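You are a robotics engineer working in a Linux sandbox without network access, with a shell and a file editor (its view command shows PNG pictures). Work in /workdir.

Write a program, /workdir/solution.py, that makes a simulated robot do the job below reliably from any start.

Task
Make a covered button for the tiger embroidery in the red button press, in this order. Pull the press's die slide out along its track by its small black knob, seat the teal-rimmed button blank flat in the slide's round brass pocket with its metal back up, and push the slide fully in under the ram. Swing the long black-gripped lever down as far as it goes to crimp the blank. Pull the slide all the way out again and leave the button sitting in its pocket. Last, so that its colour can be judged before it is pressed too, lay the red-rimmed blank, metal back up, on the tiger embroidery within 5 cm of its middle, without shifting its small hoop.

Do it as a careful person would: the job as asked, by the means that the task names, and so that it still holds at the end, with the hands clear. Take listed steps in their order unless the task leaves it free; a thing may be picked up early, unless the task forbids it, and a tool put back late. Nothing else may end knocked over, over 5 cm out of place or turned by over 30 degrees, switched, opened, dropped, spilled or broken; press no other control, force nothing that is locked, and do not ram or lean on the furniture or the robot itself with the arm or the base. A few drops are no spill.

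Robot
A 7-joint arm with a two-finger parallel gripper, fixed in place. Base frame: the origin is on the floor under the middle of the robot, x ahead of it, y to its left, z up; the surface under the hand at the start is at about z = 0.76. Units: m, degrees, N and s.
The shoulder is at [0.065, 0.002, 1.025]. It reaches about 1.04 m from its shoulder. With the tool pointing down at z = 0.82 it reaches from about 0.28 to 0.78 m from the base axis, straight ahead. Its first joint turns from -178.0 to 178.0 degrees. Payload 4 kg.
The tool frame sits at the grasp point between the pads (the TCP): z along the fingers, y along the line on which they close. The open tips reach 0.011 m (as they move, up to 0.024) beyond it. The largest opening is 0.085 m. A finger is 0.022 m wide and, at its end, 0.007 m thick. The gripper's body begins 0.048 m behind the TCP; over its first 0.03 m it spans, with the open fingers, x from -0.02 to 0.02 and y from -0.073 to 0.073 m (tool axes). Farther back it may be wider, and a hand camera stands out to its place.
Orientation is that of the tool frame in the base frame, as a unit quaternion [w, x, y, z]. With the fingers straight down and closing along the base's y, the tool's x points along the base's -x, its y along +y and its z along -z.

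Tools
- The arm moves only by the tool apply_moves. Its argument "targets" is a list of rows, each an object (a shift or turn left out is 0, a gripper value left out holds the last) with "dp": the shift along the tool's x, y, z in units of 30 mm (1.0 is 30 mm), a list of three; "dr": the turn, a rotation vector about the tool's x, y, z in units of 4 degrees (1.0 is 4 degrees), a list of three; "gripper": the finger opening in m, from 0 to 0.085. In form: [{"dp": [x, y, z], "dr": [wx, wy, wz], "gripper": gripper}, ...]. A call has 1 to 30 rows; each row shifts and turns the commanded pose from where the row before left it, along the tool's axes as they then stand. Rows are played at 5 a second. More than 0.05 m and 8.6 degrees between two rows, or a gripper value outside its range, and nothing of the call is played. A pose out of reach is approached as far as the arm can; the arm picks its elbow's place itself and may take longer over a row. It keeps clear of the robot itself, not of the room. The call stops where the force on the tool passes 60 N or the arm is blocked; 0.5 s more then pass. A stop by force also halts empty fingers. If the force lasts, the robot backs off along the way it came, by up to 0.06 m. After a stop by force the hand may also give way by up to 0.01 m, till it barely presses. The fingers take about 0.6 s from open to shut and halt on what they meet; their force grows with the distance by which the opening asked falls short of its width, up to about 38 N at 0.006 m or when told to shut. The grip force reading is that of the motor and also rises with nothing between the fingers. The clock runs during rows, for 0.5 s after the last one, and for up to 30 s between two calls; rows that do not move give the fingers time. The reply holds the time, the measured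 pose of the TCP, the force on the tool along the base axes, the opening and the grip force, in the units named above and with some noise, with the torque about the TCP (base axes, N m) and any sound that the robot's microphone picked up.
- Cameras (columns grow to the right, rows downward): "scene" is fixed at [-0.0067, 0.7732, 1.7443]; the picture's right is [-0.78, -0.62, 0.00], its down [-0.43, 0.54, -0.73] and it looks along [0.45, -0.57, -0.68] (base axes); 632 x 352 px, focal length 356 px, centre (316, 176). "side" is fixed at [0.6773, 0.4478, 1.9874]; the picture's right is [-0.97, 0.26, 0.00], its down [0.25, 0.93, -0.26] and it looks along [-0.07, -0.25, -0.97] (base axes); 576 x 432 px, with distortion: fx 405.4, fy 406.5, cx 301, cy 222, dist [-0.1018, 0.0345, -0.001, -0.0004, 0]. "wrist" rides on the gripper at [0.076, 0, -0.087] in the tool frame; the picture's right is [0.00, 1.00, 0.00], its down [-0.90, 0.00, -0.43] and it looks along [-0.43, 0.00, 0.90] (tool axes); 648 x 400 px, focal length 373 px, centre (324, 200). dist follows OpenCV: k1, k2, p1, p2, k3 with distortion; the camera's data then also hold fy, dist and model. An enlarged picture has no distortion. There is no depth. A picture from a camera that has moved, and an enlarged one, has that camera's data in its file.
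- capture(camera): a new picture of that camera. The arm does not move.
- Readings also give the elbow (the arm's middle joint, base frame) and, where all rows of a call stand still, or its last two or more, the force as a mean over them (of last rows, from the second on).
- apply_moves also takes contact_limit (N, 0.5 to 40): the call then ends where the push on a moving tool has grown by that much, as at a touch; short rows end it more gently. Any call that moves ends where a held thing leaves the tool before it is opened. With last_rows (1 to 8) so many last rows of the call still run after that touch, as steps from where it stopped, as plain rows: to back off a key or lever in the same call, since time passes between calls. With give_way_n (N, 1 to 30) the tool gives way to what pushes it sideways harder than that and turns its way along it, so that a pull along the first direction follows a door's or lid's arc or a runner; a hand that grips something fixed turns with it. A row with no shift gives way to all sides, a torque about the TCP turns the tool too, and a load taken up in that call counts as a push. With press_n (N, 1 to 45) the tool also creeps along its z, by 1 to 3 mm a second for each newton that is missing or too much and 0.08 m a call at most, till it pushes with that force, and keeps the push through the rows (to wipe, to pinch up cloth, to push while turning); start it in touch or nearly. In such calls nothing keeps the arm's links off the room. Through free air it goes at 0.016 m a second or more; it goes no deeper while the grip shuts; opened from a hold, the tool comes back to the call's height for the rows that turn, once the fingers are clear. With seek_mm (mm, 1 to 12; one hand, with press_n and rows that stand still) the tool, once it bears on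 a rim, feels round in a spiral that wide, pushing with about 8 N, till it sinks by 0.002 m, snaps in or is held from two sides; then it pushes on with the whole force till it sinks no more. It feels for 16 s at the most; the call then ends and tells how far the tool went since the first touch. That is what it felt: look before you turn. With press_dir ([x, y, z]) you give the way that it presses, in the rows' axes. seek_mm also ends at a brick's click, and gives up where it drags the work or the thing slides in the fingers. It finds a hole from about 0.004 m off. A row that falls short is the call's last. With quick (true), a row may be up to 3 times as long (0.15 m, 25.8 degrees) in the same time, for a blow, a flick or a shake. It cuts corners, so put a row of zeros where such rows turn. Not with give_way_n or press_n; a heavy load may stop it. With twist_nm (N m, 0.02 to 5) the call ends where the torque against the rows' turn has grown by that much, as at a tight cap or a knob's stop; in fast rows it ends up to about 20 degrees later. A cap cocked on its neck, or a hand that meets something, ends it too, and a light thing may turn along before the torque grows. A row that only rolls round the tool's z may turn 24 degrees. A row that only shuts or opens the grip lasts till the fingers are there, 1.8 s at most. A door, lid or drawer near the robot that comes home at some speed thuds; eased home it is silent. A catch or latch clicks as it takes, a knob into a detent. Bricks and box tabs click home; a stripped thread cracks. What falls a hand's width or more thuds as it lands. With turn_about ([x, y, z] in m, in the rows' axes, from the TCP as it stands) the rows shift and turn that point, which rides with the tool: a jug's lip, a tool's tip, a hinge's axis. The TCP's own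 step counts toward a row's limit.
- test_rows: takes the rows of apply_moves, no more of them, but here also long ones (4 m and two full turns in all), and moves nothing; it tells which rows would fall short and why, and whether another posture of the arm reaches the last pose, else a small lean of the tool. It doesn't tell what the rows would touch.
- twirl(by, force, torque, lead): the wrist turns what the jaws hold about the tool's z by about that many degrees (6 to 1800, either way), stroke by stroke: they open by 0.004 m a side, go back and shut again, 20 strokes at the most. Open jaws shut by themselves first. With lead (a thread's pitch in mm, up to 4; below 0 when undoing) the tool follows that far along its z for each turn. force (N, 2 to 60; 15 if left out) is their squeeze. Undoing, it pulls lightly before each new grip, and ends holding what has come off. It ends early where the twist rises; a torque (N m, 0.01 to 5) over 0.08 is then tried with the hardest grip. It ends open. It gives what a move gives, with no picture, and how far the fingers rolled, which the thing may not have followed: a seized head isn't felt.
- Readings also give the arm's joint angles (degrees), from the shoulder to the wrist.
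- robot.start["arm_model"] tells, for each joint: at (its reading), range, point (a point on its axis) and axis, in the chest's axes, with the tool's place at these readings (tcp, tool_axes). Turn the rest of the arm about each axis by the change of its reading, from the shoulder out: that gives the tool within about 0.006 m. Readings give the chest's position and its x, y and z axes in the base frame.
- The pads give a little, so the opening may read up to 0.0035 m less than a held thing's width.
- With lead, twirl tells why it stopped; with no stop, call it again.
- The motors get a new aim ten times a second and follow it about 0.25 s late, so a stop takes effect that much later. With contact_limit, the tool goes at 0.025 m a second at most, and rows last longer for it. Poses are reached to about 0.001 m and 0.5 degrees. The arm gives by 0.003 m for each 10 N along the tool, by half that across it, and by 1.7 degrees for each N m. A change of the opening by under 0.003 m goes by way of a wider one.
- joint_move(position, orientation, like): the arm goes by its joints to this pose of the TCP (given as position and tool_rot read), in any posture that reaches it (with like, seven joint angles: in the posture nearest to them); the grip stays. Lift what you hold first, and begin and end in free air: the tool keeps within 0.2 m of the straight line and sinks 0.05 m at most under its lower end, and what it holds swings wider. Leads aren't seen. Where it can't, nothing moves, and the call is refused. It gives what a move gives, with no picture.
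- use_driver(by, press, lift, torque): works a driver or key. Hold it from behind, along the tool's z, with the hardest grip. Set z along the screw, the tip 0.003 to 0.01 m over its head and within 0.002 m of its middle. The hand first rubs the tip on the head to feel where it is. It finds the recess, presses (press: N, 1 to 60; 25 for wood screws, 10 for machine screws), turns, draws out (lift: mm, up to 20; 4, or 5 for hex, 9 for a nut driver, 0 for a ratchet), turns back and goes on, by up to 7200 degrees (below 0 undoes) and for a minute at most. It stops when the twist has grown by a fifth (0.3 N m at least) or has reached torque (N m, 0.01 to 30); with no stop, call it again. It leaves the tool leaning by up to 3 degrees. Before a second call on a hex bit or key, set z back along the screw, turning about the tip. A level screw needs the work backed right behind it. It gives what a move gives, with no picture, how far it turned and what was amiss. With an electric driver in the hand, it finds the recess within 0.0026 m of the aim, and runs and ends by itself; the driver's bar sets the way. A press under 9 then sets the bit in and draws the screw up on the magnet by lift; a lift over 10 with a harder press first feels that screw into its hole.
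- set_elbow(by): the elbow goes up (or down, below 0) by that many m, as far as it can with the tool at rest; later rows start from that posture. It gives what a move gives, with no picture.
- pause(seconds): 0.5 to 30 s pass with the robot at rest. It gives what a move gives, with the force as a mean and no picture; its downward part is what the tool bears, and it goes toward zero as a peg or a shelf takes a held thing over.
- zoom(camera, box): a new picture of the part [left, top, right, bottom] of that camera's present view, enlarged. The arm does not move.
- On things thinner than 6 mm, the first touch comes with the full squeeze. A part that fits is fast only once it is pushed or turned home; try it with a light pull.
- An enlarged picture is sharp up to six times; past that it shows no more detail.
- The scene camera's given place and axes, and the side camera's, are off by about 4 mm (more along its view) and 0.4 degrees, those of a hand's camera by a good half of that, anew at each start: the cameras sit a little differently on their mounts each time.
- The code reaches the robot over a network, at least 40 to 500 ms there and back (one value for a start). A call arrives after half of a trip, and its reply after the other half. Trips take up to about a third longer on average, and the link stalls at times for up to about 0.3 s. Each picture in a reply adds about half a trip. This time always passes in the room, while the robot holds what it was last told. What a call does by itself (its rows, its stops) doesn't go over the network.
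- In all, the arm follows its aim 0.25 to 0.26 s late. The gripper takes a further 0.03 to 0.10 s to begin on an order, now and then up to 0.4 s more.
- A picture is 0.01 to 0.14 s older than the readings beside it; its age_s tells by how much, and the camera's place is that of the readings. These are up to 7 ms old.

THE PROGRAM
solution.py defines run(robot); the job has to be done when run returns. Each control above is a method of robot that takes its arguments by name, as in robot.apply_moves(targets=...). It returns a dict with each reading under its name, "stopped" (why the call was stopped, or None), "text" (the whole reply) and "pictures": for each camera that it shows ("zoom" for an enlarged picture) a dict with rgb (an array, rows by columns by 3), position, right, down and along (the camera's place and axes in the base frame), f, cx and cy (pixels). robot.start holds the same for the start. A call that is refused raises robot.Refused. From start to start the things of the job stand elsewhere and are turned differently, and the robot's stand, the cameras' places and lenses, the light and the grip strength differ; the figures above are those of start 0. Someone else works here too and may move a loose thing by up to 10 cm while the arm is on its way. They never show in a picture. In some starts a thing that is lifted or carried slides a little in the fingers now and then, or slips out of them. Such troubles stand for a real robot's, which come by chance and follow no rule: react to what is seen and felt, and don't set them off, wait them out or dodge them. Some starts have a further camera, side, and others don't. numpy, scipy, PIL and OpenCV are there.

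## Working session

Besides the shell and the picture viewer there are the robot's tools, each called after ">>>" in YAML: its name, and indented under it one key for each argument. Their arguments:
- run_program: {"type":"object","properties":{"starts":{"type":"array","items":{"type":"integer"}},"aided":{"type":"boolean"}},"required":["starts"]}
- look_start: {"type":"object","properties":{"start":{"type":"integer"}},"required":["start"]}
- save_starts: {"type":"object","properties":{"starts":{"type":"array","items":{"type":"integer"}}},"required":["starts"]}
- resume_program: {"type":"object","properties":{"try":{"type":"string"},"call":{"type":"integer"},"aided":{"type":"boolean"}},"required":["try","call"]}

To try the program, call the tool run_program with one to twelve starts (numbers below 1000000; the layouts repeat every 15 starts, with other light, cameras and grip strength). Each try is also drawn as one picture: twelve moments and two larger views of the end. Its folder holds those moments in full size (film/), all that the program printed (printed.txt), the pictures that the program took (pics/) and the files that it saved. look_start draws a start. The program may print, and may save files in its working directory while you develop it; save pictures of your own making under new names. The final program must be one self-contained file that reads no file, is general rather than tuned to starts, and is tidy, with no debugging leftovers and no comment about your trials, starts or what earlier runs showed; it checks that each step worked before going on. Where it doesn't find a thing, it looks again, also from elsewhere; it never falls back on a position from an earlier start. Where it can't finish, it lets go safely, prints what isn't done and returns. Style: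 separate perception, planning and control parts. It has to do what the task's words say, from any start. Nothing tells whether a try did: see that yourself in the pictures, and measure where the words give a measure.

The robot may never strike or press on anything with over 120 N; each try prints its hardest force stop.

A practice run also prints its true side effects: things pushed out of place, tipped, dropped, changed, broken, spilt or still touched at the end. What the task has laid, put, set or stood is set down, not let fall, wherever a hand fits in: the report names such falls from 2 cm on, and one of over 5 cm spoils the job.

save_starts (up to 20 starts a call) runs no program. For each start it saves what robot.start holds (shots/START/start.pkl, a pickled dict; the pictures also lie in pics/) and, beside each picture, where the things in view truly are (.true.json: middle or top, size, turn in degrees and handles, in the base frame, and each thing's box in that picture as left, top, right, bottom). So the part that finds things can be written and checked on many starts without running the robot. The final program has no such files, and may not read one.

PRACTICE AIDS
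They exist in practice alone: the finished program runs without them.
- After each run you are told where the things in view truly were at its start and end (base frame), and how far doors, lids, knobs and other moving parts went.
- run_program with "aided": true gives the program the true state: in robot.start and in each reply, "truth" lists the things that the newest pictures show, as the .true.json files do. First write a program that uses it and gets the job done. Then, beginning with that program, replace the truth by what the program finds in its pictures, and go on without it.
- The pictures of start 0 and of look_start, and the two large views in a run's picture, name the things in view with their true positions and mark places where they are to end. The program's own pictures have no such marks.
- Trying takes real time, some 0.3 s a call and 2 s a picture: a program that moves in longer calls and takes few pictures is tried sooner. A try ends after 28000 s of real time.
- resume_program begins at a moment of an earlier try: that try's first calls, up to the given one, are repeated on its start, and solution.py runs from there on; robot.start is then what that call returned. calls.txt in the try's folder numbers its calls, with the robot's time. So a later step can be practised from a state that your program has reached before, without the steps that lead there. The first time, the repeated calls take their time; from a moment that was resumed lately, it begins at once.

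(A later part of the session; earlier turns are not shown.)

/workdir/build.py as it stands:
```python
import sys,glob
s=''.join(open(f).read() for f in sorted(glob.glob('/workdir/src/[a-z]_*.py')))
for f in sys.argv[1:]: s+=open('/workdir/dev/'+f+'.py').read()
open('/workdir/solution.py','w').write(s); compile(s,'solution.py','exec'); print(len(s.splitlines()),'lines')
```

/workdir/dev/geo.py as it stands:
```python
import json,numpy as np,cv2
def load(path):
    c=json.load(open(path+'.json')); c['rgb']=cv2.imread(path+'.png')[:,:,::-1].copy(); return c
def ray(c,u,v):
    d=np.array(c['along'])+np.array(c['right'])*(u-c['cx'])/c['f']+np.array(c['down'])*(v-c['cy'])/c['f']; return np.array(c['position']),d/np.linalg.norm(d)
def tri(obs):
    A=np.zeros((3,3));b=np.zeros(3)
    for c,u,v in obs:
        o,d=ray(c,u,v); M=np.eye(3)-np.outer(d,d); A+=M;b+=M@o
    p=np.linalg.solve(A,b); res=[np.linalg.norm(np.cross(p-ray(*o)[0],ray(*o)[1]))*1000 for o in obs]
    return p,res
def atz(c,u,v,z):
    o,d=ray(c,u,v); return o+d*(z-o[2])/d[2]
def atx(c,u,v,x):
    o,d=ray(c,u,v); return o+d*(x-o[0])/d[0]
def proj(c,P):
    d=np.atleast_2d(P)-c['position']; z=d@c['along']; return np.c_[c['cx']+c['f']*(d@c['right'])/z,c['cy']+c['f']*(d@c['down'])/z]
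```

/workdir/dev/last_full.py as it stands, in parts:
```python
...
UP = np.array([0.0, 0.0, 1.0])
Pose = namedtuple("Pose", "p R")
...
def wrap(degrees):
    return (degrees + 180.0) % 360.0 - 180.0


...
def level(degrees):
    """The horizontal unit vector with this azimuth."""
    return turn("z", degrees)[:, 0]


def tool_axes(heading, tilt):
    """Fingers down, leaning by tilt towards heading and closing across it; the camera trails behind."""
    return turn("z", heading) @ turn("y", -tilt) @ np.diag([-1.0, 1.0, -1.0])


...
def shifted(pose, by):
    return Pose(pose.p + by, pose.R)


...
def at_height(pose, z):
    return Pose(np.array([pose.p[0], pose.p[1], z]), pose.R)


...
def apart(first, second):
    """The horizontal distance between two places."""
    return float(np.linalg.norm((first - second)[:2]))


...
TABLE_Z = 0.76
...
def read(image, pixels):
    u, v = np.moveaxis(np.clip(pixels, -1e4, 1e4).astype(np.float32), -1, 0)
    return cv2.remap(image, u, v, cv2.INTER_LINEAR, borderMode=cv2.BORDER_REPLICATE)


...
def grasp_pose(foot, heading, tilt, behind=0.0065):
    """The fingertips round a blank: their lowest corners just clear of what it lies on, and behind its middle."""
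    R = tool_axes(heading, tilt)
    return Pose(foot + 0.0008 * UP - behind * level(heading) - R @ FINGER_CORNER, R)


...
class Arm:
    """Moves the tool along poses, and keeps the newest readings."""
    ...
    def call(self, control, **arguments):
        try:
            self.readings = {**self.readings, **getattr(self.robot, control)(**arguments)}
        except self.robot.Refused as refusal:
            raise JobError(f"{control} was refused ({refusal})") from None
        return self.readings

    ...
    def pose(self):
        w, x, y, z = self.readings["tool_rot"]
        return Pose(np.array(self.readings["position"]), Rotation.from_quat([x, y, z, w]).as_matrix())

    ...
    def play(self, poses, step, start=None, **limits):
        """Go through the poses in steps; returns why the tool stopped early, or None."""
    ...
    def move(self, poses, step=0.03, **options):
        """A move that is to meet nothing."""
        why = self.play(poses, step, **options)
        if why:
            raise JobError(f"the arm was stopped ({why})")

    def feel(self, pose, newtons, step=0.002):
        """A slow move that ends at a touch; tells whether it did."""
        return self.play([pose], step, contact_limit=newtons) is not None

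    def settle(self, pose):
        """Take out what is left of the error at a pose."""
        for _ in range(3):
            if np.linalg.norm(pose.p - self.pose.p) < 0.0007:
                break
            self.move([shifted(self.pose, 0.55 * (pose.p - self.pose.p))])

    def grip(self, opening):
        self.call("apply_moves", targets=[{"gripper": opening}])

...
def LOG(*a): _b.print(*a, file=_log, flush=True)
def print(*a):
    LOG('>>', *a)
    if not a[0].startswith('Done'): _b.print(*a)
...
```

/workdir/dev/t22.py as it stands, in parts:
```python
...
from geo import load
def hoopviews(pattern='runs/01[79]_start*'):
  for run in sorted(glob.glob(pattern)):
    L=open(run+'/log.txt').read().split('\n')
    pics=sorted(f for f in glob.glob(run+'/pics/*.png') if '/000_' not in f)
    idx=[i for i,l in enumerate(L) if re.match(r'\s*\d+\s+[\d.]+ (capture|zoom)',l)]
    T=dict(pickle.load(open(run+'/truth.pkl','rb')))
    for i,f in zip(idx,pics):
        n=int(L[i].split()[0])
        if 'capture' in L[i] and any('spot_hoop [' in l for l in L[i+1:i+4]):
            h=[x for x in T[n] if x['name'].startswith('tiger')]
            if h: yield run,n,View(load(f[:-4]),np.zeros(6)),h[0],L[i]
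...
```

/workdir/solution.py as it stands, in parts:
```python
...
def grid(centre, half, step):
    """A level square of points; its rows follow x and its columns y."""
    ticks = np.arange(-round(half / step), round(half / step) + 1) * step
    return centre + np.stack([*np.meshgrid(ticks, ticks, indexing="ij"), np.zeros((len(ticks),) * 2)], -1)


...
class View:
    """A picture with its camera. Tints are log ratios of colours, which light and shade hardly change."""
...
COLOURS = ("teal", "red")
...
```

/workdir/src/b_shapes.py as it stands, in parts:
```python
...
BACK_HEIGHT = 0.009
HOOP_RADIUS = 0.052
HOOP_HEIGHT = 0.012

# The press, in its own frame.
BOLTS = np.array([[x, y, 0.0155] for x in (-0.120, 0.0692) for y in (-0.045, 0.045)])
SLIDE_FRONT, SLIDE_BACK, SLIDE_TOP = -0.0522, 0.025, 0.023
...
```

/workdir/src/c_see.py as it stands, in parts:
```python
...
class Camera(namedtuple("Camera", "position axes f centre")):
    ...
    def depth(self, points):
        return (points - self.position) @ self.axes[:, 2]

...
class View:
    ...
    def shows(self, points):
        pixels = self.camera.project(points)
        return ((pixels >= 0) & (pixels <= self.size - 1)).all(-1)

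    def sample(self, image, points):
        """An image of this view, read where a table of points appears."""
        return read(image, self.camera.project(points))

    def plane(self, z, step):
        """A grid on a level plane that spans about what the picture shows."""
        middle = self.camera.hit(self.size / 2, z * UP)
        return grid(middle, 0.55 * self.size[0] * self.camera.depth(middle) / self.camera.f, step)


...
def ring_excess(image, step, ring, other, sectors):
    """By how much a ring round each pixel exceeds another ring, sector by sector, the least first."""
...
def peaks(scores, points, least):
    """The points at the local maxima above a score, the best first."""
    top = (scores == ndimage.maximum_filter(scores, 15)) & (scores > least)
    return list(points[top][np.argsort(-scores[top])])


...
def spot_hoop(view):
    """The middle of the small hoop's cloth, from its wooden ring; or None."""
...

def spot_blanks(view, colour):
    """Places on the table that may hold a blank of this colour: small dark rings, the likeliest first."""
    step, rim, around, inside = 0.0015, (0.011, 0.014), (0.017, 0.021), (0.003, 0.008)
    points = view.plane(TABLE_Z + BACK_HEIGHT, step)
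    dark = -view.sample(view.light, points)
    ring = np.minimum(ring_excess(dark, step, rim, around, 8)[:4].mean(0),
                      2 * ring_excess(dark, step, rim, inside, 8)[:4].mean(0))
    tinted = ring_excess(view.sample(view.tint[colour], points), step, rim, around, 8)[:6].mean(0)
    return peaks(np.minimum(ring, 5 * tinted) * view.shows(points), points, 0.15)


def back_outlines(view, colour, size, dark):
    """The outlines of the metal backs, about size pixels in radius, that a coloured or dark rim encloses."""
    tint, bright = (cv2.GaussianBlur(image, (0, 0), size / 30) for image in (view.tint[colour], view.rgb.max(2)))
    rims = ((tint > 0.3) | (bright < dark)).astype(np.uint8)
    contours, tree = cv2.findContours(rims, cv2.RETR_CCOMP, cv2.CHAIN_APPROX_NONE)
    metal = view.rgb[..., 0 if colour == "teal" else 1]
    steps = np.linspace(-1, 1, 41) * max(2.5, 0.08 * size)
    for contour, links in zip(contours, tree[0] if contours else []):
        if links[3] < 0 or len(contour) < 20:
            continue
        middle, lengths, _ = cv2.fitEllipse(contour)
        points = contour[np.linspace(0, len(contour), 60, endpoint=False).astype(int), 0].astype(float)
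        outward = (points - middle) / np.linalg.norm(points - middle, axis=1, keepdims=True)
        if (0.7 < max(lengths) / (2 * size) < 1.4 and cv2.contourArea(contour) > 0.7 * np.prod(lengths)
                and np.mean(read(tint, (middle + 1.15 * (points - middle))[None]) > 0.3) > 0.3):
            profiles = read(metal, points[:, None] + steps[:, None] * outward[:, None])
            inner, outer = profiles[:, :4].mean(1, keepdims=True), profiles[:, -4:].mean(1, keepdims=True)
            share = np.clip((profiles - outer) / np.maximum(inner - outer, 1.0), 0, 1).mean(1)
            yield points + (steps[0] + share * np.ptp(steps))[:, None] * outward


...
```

View /workdir/pics/a.png

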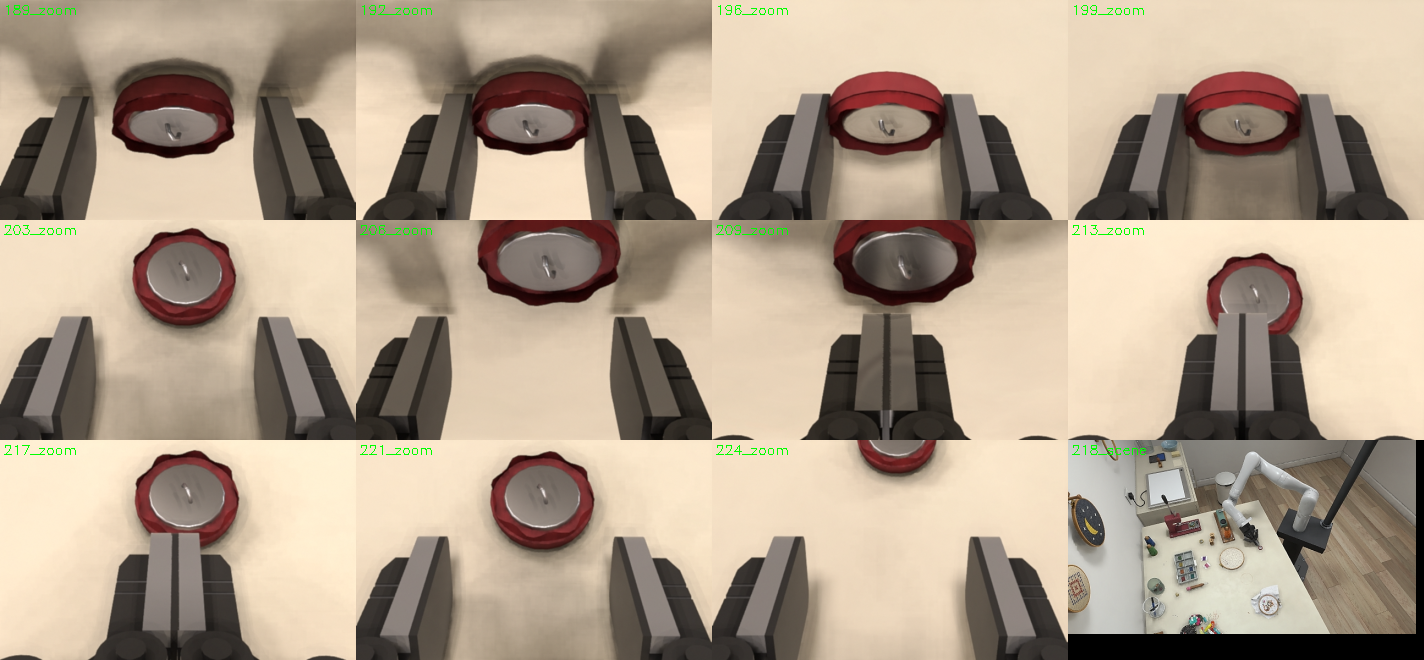

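```bash
cd /workdir && cat > dev/x6.py <<'E'

def run(robot):
    import builtins
    arm = Arm(robot)
    def tr(z=False):
        r = arm.call('capture', camera='wrist')
        if z: arm.call('zoom', camera='wrist', box=[200, 170, 450, 324])
        bs = [t for t in r['truth'] if t['name'] == 'button blank']
        b = min(bs, key=lambda t: apart(np.array(t['centre']), arm.pose.p), default=None)
        if b is None or apart(np.array(b['centre']), arm.pose.p) > 0.3:
            arm.move([Pose(np.array([0.36, -0.2, 1.05]), tool_axes(h, -25))], 0.04); return tr()
        LOG('   blank', b['centre'], b['tilt'])
        return b
    def about(c, heading, tilt):
        R = tool_axes(heading, tilt)
        return Pose(c - R @ hold, R)
    h = -110; site = np.array([0.38, -0.17, TABLE_Z]); res = []
    def pick(b, tilt, behind, z):
        foot = np.r_[b['centre'][:2], TABLE_Z]
        g = grasp_pose(foot, h, tilt, behind)
        arm.move([at_height(arm.pose, max(arm.pose.p[2], 0.83)), shifted(g, 0.04 * UP), shifted(g, 0.012 * UP)], 0.03); arm.settle(shifted(g, 0.012 * UP))
        if not arm.feel(g, 3, 0.003): arm.settle(g)
        arm.grip(0)
        if z: tr(1)
        return arm.pose.R.T @ (foot + 0.0045 * UP - arm.pose.p)
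    for behind, end in ((0.0065, -60), (0.0065, -60), (0.004, -60), (0.004, -50), (0.0065, -50), (0.0065, -45), (0.0065, -65), (0.0095, -55)):
        for _ in range(6):
            b = tr()
            if b['tilt'] > 170: break
            hold = pick(b, 35, 0.0065, False)
            arm.move([shifted(arm.pose, 0.03 * UP), about(site + 0.07 * UP, h, 0), about(site + 0.07 * UP, h, -100)], 0.03)
            arm.grip(0.04); arm.move([about(site + 0.09 * UP, h, -20)])
        else: builtins.print('no flip'); break
        hold = pick(b, 30, behind, True); o = arm.readings['opening']
        arm.move([shifted(arm.pose, 0.03 * UP), about(site + 0.035 * UP, h, 30)], 0.02)
        arm.move([about(site + 0.035 * UP, h, t) for t in np.linspace(30, end, 15)]); t1 = tr(1)['tilt']
        arm.feel(about(site + 0.012 * UP, h, end), 2.5, 0.003)
        arm.grip(0.04); arm.move([shifted(arm.pose, 0.04 * UP)]); b = tr()
        res.append((behind, end, o, t1, b['tilt'], b['centre']))
    builtins.print(res)
E
python3 build.py hooks resume x6
```

```text
1365 lines
```

>>> resume_program:
  try: "024_start48"
  call: 150
  aided: true

```text
start 48: the program crashed; ended at 260 s after 9 calls; force stops 0; side effects: button blank red is still touched; button blank red was dropped, not set down; button blank was let fall 13 cm into its place; picture: runs/026_start48/film.png
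truly, at the start (base frame, m): die slide middle [0.466, -0.735, 0.78], slid to 0.0 (shut 0.0, open 0.08); button blank middle [0.14, -0.305, 0.767], turned 88.0 degrees; press die top [0.474, -0.742, 0.784], turned -135.0 degrees; press lever middle [0.469, -0.785, 0.984], turned to -0.0 degrees (shut 0.0, open 90.0); button blank middle [0.322, -0.309, 0.767], turned -68.0 degrees; tiger embroidery hoop middle [0.687, 0.019, 0.767], turned 12.0 degrees; floss cone middle [0.385, -0.414, 0.824], turned -135.0 degrees; winder chuck middle [0.308, -0.491, 0.806], turned to 0.0 degrees (shut 0.0, open 360.0); practice hoop middle [0.524, -0.31, 0.765], turned -115.0 degrees
truly, at the end (base frame, m): die slide middle [0.41, -0.678, 0.78], slid to 0.08 (shut 0.0, open 0.08); button blank middle [0.417, -0.685, 0.793], turned -26.0 degrees; press die top [0.417, -0.686, 0.784], turned -135.0 degrees; press lever middle [0.469, -0.785, 0.984], turned to -0.0 degrees (shut 0.0, open 90.0); button blank middle [0.371, -0.163, 0.84], turned -156.0 degrees; tiger embroidery hoop middle [0.687, 0.019, 0.767], turned 12.0 degrees; practice hoop middle [0.524, -0.31, 0.765], turned -115.0 degrees; floss cone middle [0.385, -0.414, 0.824], turned -135.0 degrees; winder chuck middle [0.308, -0.491, 0.806], turned to 0.0 degrees (shut 0.0, open 360.0); empty spool middle [0.477, -0.484, 0.78], turned -135.0 degrees; empty spool middle [0.435, -0.505, 0.78], turned -135.0 degrees; parked thread middle [0.645, -0.009, 0.773]; parked thread middle [0.648, -0.01, 0.772]; linen cloth middle [0.661, -0.015, 0.764]; floss bobbin middle [0.636, -0.424, 0.763], turned -110.0 degrees; floss bobbin middle [0.601, -0.467, 0.763], turned -150.0 degrees
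truly, parts that move: die slide slides from 0 (shut) to 80 (open) mm: 0 at the start, 0 to 80 on the way, 80 at the end; press lever turns from 0 (shut) to 90 (open) degrees: -0 at the start, -0 to -0 on the way, -0 at the end; winder chuck turns from 0 (shut) to 360 (open) degrees: 0 at the start, 0 to 0 on the way, 0 at the end; winder crank turns from 0 (shut) to 360 (open) degrees: 0 at the start, 0 to 0 on the way, 0 at the end
Traceback (most recent call last):
  File "solution.py", line 1356, in run
    arm.move([shifted(arm.pose, 0.03 * UP), about(site + 0.07 * UP, h, 0), about(site + 0.07 * UP, h, -100)], 0.03)
    ~~~~~~~~^^^^^^^^^^^^^^^^^^^^^^^^^^^^^^^^^^^^^^^^^^^^^^^^^^^^^^^^^^^^^^^^^^^^^^^^^^^^^^^^^^^^^^^^^^^^^^^^^^^^^^^
  File "solution.py", line 838, in move
    raise JobError(f"the arm was stopped ({why})")
<run_path>.JobError: the arm was stopped (stopped in row 21: the arm was blocked (forearm on something outside); the commanded pose is now the measured one)
```

```bash
cd /workdir && python3 - <<'E'
s=open('dev/x6.py').read()
s=s.replace("""about(site + 0.07 * UP, h, 0), about(site + 0.07 * UP, h, -100)], 0.03)
            arm.grip(0.04); arm.move([about(site + 0.09 * UP, h, -20)])""","""about(site + 0.06 * UP, h, 0), about(site + 0.06 * UP, h, -78)], 0.03)
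            arm.grip(0.04); arm.move([about(site + 0.09 * UP, h, -20)])""").replace("range(6)","range(10)").replace("pick(b, 35,","pick(b, 38,")
open('dev/x6.py','w').write(s)
E
python3 build.py hooks resume x6
```

```text
1365 lines
```

>>> resume_program:
  try: "024_start48"
  call: 150
  aided: true

```text
start 48: the program crashed; ended at 258 s after 9 calls; force stops 0; side effects: button blank was let fall 5 cm into its place; picture: runs/027_start48/film.png
truly, at the start (base frame, m): die slide middle [0.466, -0.735, 0.78], slid to 0.0 (shut 0.0, open 0.08); button blank middle [0.14, -0.305, 0.767], turned 88.0 degrees; press die top [0.474, -0.742, 0.784], turned -135.0 degrees; press lever middle [0.469, -0.785, 0.984], turned to -0.0 degrees (shut 0.0, open 90.0); button blank middle [0.322, -0.309, 0.767], turned -68.0 degrees; tiger embroidery hoop middle [0.687, 0.019, 0.767], turned 12.0 degrees; floss cone middle [0.385, -0.414, 0.824], turned -135.0 degrees; winder chuck middle [0.308, -0.491, 0.806], turned to 0.0 degrees (shut 0.0, open 360.0); practice hoop middle [0.524, -0.31, 0.765], turned -115.0 degrees
truly, at the end (base frame, m): die slide middle [0.41, -0.678, 0.78], slid to 0.08 (shut 0.0, open 0.08); button blank middle [0.417, -0.685, 0.793], turned -26.0 degrees; press die top [0.417, -0.686, 0.784], turned -135.0 degrees; press lever middle [0.469, -0.785, 0.984], turned to -0.0 degrees (shut 0.0, open 90.0); button blank middle [0.464, -0.13, 0.768], turned -125.0 degrees; tiger embroidery hoop middle [0.687, 0.019, 0.767], turned 12.0 degrees; practice hoop middle [0.524, -0.31, 0.765], turned -115.0 degrees; floss cone middle [0.385, -0.414, 0.824], turned -135.0 degrees; winder chuck middle [0.308, -0.491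, 0.806], turned to 0.0 degrees (shut 0.0, open 360.0); empty spool middle [0.477, -0.484, 0.78], turned -135.0 degrees; empty spool middle [0.435, -0.505, 0.78], turned -135.0 degrees; linen cloth middle [0.661, -0.015, 0.764]; floss bobbin middle [0.636, -0.424, 0.763], turned -110.0 degrees; floss bobbin middle [0.601, -0.467, 0.763], turned -150.0 degrees; winder crank middle [0.215, -0.54, 0.823], turned to 0.0 degrees (shut 0.0, open 360.0); button blank middle [0.499, -0.555, 0.767], turned -55.0 degrees
truly, parts that move: die slide slides from 0 (shut) to 80 (open) mm: 0 at the start, 0 to 80 on the way, 80 at the end; press lever turns from 0 (shut) to 90 (open) degrees: -0 at the start, -0 to -0 on the way, -0 at the end; winder chuck turns from 0 (shut) to 360 (open) degrees: 0 at the start, 0 to 0 on the way, 0 at the end; winder crank turns from 0 (shut) to 360 (open) degrees: 0 at the start, 0 to 0 on the way, 0 at the end
Traceback (most recent call last):
  File "solution.py", line 1356, in run
    arm.move([shifted(arm.pose, 0.03 * UP), about(site + 0.06 * UP, h, 0), about(site + 0.06 * UP, h, -78)], 0.03)
    ~~~~~~~~^^^^^^^^^^^^^^^^^^^^^^^^^^^^^^^^^^^^^^^^^^^^^^^^^^^^^^^^^^^^^^^^^^^^^^^^^^^^^^^^^^^^^^^^^^^^^^^^^^^^^^
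  File "solution.py", line 838, in move
    raise JobError(f"the arm was stopped ({why})")
<run_path>.JobError: the arm was stopped (stopped in row 17: the held thing left the tool; the commanded pose is now the measured one)
```

```bash
cd /workdir && python3 - <<'E'
s=open('dev/x6.py').read()
i=s.index("    for behind, end in")
s=s[:i]+'''    for tilt, behind, end in ((20, 0.004, -65), (25, 0.004, -65), (30, 0.004, -60), (20, 0.0065, -60), (15, 0.004, -60), (25, 0.002, -60), (25, 0.0065, -55), (25, 0.004, -65), (20, 0.004, -65), (15, 0.004, -65)):
      try:
        for _ in range(14):
            b = tr()
            if b['tilt'] > 170: break
            if b['tilt'] > 10: res.append(('odd', b['tilt'], b['centre']))
            hold = pick(b, 28, 0.0065, False)
            arm.play([shifted(arm.pose, 0.03 * UP), about(site + 0.07 * UP, h, 0), about(site + 0.07 * UP, h, -70)], 0.03)
            arm.call('apply_moves', targets=[{'dr': [0, SPIN, 0]}, {'dr': [0, SPIN, 0], 'gripper': 0.04}]); arm.move([about(site + 0.09 * UP, h, -20)])
        else: builtins.print('no flip'); break
        hold = pick(b, tilt, behind, True); o = arm.readings['opening']
        arm.move([shifted(arm.pose, 0.03 * UP), about(site + 0.035 * UP, h, tilt)], 0.02)
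        arm.move([about(site + 0.035 * UP, h, t) for t in np.linspace(tilt, end, 15)]); t1 = tr(1)['tilt']
        arm.feel(about(site + 0.012 * UP, h, end), 2.5, 0.003)
        arm.grip(0.04); arm.move([shifted(arm.pose, 0.04 * UP)]); b = tr()
        res.append((tilt, behind, end, o, t1, b['tilt'], b['centre']))
      except JobError as e:
        res.append((tilt, behind, str(e)[20:70])); arm.grip(0.04); arm.play([shifted(arm.pose, 0.04 * UP)], 0.02)
    for r in res: builtins.print(r)
SPIN = 0.0
'''
open('dev/x6.py','w').write(s)
E
python3 build.py hooks resume x6
```

```text
1370 lines
```

>>> resume_program:
  try: "024_start48"
  call: 150
  aided: true

```text
start 48: the program ran to its end; ended at 789 s after 413 calls; force stops 0; side effects: button blank red was dropped, not set down; button blank was let fall 13 cm into its place; picture: runs/028_start48/film.png
truly, at the start (base frame, m): die slide middle [0.466, -0.735, 0.78], slid to 0.0 (shut 0.0, open 0.08); button blank middle [0.14, -0.305, 0.767], turned 88.0 degrees; press die top [0.474, -0.742, 0.784], turned -135.0 degrees; press lever middle [0.469, -0.785, 0.984], turned to -0.0 degrees (shut 0.0, open 90.0); button blank middle [0.322, -0.309, 0.767], turned -68.0 degrees; tiger embroidery hoop middle [0.687, 0.019, 0.767], turned 12.0 degrees; floss cone middle [0.385, -0.414, 0.824], turned -135.0 degrees; winder chuck middle [0.308, -0.491, 0.806], turned to 0.0 degrees (shut 0.0, open 360.0); practice hoop middle [0.524, -0.31, 0.765], turned -115.0 degrees
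truly, at the end (base frame, m): die slide middle [0.41, -0.678, 0.78], slid to 0.08 (shut 0.0, open 0.08); button blank middle [0.417, -0.685, 0.793], turned -26.0 degrees; press die top [0.417, -0.686, 0.784], turned -135.0 degrees; press lever middle [0.469, -0.785, 0.984], turned to -0.0 degrees (shut 0.0, open 90.0); button blank middle [0.367, -0.19, 0.767], turned 6.0 degrees; tiger embroidery hoop middle [0.687, 0.019, 0.767], turned 12.0 degrees; practice hoop middle [0.524, -0.31, 0.765], turned -115.0 degrees; floss cone middle [0.385, -0.414, 0.824], turned -135.0 degrees; winder chuck middle [0.308, -0.491, 0.806], turned to 0.0 degrees (shut 0.0, open 360.0); empty spool middle [0.477, -0.484, 0.78], turned -135.0 degrees; empty spool middle [0.435, -0.505, 0.78], turned -135.0 degrees; parked thread middle [0.645, -0.009, 0.773]; parked thread middle [0.648, -0.01, 0.772]; parked thread middle [0.658, -0.013, 0.773]; linen cloth middle [0.661, -0.015, 0.764]; floss bobbin middle [0.636, -0.424, 0.763], turned -110.0 degrees
truly, parts that move: die slide slides from 0 (shut) to 80 (open) mm: 0 at the start, 0 to 80 on the way, 80 at the end; press lever turns from 0 (shut) to 90 (open) degrees: -0 at the start, -0 to -0 on the way, -0 at the end; winder chuck turns from 0 (shut) to 360 (open) degrees: 0 at the start, 0 to 0 on the way, 0 at the end; winder crank turns from 0 (shut) to 360 (open) degrees: 0 at the start, 0 to 0 on the way, 0 at the end
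(20, 0.004, -65, 0.0281, 95, 0, [0.376, -0.193, 0.767])
(25, 0.004, -65, 0.0283, 89, 0, [0.378, -0.192, 0.767])
(30, 0.004, -60, 0.0282, 90, 0, [0.377, -0.199, 0.767])
(20, 0.0065, -60, 0.0283, 100, 0, [0.37, -0.195, 0.767])
(15, 0.004, -60, 0.0284, 104, 180, [0.386, -0.158, 0.762])
(25, 0.002, -60, 0.0137, 89, 0, [0.357, -0.174, 0.767])
(25, 0.0065, -55, 0.0284, 100, 0, [0.366, -0.193, 0.767])
(25, 0.004, -65, 0.0284, 90, 0, [0.372, -0.198, 0.767])
(20, 0.004, -65, 0.0285, 95, 0, [0.363, -0.195, 0.767])
(15, 0.004, -65, 0.0282, 99, 0, [0.367, -0.19, 0.767])
```

```bash
cd /workdir && python3 - <<'E'
import re
p='src/b_shapes.py'; s=open(p).read()
s=s.replace("""HOOP_HEIGHT = 0.012
""","""HOOP_HEIGHT = 0.012
FLOWER_RADIUS = 0.028       # from the hoop's middle to the embroidery's pink flower
TAIL_RADIUS, TAIL_ANGLE = 0.020, 84.0       # the tiger's tail, where no loose threads lie; the angle is from the flower
""")
open(p,'w').write(s)
p='src/c_see.py'; s=open(p).read()
s=s.replace('''def spot_blanks(view, colour):''','''def spot_tail(view, hoop):
    """The place of the tiger's tail in a hoop, going by the pink flower; or None."""
    angles = np.arange(0.0, 360.0, 2.0)
    around = np.array([level(angle) for angle in angles])
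    points = hoop + (FLOWER_RADIUS + np.linspace(-0.003, 0.003, 7))[:, None, None] * around
    pink = ndimage.uniform_filter1d(view.sample(view.tint["red"], points).mean(0), 11, mode="wrap")
    if pink.max() < np.median(pink) + 0.2 or not view.shows(points).all():
        return None
    return hoop + TAIL_RADIUS * level(angles[pink.argmax()] + TAIL_ANGLE)


def spot_blanks(view, colour):''')
s=s.replace('''def back_outlines(''','''def spot_faces(view, colour):
    """Places on the table that may hold an upturned blank: small discs of this colour, the likeliest first."""
    step = 0.0015
    points = view.plane(TABLE_Z + BACK_HEIGHT, step)
    excess = ring_excess(view.sample(view.tint[colour], points), step, (0.003, 0.011), (0.018, 0.022), 8)
    return peaks(excess[:4].mean(0) * view.shows(points), points, 0.4)


def back_outlines(''')
open(p,'w').write(s)
E
python3 build.py; cat > dev/t23.py <<'E'
import sys; sys.path.insert(0,'/workdir/dev')
from t22 import *
for run,n,v,h,l in hoopviews():
    c=spot_hoop(v); angles=np.arange(0.0,360,2); around=np.array([level(a) for a in angles])
    points = c + (FLOWER_RADIUS + np.linspace(-0.003, 0.003, 7))[:, None, None] * around
    out=[]
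    r,g,b=np.moveaxis(np.log(v.rgb+8),2,0)
    for im in (v.tint['red'], -v.tint['yellow'], r+b-2*g):
        pink=ndimage.uniform_filter1d(v.sample(im, points).mean(0), 11, mode='wrap'); k=pink.argmax()
        out.append('%4.0f %.2f %.2f'%(wrap(angles[k]-h['yaw']), pink.max()-np.median(pink), pink[np.abs(wrap(angles-angles[k]))>25].max()-np.median(pink)))
    print(run[9:],n,'%.2f'%v.camera.depth(c),' | '.join(out))
E
python3 dev/t23.py
```

```text
1291 lines
start34 7 0.69 -109 0.24 0.07 | -109 0.09 0.02 | -109 0.31 0.07
start34 123 0.24 -109 0.47 0.05 | -109 0.24 0.03 | -109 0.67 0.05
start34 151 0.24 -109 0.48 0.06 | -109 0.25 0.03 | -109 0.69 0.06
start34 174 0.25 -111 0.41 0.04 | -111 0.20 0.04 | -111 0.56 0.04
start34 188 0.24 -111 0.44 0.05 | -111 0.22 0.04 | -111 0.62 0.05
start35 4 0.69 -110 0.30 0.06 | -110 0.10 0.02 | -110 0.36 0.06
start35 141 0.24 -110 0.52 0.06 | -110 0.25 0.04 | -110 0.70 0.06
start35 154 0.24 -110 0.44 0.05 | -112 0.20 0.04 | -110 0.56 0.05
start38 8 0.69 -109 0.39 0.05 | -111 0.20 0.05 | -111 0.54 0.04
start38 125 0.24 -111 0.53 0.04 | -113 0.30 0.08 | -113 0.74 0.04
start38 137 0.24 -111 0.53 0.13 | -111 0.30 0.08 | -111 0.75 0.13
start39 3 0.59 -111 0.34 0.05 | -113 0.13 0.02 | -111 0.41 0.05
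start39 134 0.24 -111 0.46 0.06 | -113 0.21 0.05 | -111 0.58 0.06
start39 146 0.24 -111 0.46 0.05 | -113 0.21 0.04 | -111 0.59 0.05
start40 2 0.68 -108 0.42 0.04 | -108 0.11 0.04 | -108 0.42 0.04
start40 124 0.24 -110 0.63 0.05 | -112 0.30 0.08 | -112 0.73 0.05
start40 137 0.24 -110 0.61 0.04 | -110 0.27 0.06 | -110 0.71 0.04
start41 4 0.70 -112 0.24 0.09 | -112 0.12 0.03 | -112 0.35 0.08
start41 137 0.25 -110 0.44 0.07 | -110 0.23 0.04 | -110 0.64 0.06
start41 150 0.24 -108 0.46 0.06 | -110 0.24 0.04 | -108 0.67 0.06
start42 7 0.68 -108 0.27 0.07 | -110 0.07 0.01 | -108 0.28 0.07
start42 128 0.25 -110 0.39 0.04 | -110 0.12 0.02 | -110 0.43 0.04
start42 141 0.25 -112 0.38 0.03 | -114 0.14 0.05 | -112 0.42 0.03
start43 7 0.69 -106 0.17 0.10 | -108 0.06 0.01 | -106 0.23 0.10
start43 132 0.25 -108 0.35 0.07 | -108 0.15 0.02 | -108 0.49 0.07
start43 144 0.25 -108 0.36 0.07 | -108 0.15 0.02 | -108 0.49 0.07
start44 5 0.69 -113 0.35 0.07 | -113 0.13 0.03 | -113 0.40 0.07
start44 127 0.24 -109 0.46 0.07 | -111 0.19 0.04 | -109 0.57 0.07
start44 140 0.24 -113 0.52 0.07 | -113 0.26 0.07 | -113 0.66 0.07
start45 7 0.70 -108 0.40 0.04 | -110 0.16 0.03 | -110 0.49 0.04
start45 138 0.24 -110 0.56 0.05 | -110 0.28 0.05 | -110 0.73 0.05
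start45 151 0.24 -110 0.51 0.04 | -110 0.24 0.05 | -110 0.66 0.04
start46 7 0.69 -112 0.37 0.05 | -114 0.17 0.04 | -112 0.46 0.05
start46 138 0.23 -110 0.49 0.05 | -110 0.22 0.06 | -110 0.63 0.05
start46 151 0.23 -110 0.48 0.05 | -110 0.22 0.07 | -110 0.61 0.05
start47 7 0.69 -109 0.36 0.05 | -111 0.12 0.03 | -109 0.38 0.05
start48 6 0.68 -110 0.24 0.08 | -110 0.09 0.02 | -110 0.29 0.08
start48 130 0.24 -110 0.42 0.05 | -110 0.20 0.04 | -110 0.58 0.05
start52 2 0.65  151 0.05 0.03 | -101 0.07 0.06 |  151 0.05 0.03
start52 163 0.24 -111 0.40 0.04 | -111 0.20 0.06 | -111 0.54 0.05
start52 175 0.24 -109 0.40 0.05 | -111 0.19 0.06 | -111 0.53 0.07
```

```bash
cd /workdir && cat > dev/t24.py <<'E'
import sys,re,glob,pickle; sys.path.insert(0,'/workdir'); sys.path.insert(0,'/workdir/dev')
from solution import *
from geo import load
tiles=[]
for run in sorted(glob.glob('runs/01[79]_start*')):
    seen=[]
    for f in sorted(glob.glob(run+'/pics/*wrist.png')):
        v=View(load(f[:-4]),np.zeros(6))
        if v.camera.position[2]<1.08 or v.camera.axes[2,2]>-0.9: continue
        for col in COLOURS:
            for p in spot_faces(v,col):
                if any(apart(p,q)<0.02 for q in seen): continue
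                seen.append(p)
                pts=grid(p,0.04,0.001)
                img=np.stack([v.sample(v.rgb[...,k].copy(),pts) for k in (2,1,0)],-1).astype(np.uint8)
                cv2.putText(img,run[-2:]+col[0],(1,10),0,0.4,(0,160,0)); tiles.append(img)
print(len(tiles))
tiles=tiles[:160]
while len(tiles)%16: tiles.append(tiles[0]*0)
cv2.imwrite('pics/a.png',np.vstack([np.hstack(tiles[i:i+16]) for i in range(0,len(tiles),16)]))
E
python3 dev/t24.py; cat runs/01[79]*/log.txt | grep -B1 "grounded.*tilt 0.0" | grep find_blank | awk '{print $NF}' | sort -n | tail -22 | tr '\n' ' '
```

```text
59
6.2 6.4 7.1 7.3 7.6 7.7 7.9 8.4 8.5 9.3 9.4 9.8 9.8 12.7 29.2 32.0 32.2 32.5 32.6 32.6 32.8 33.2 
```

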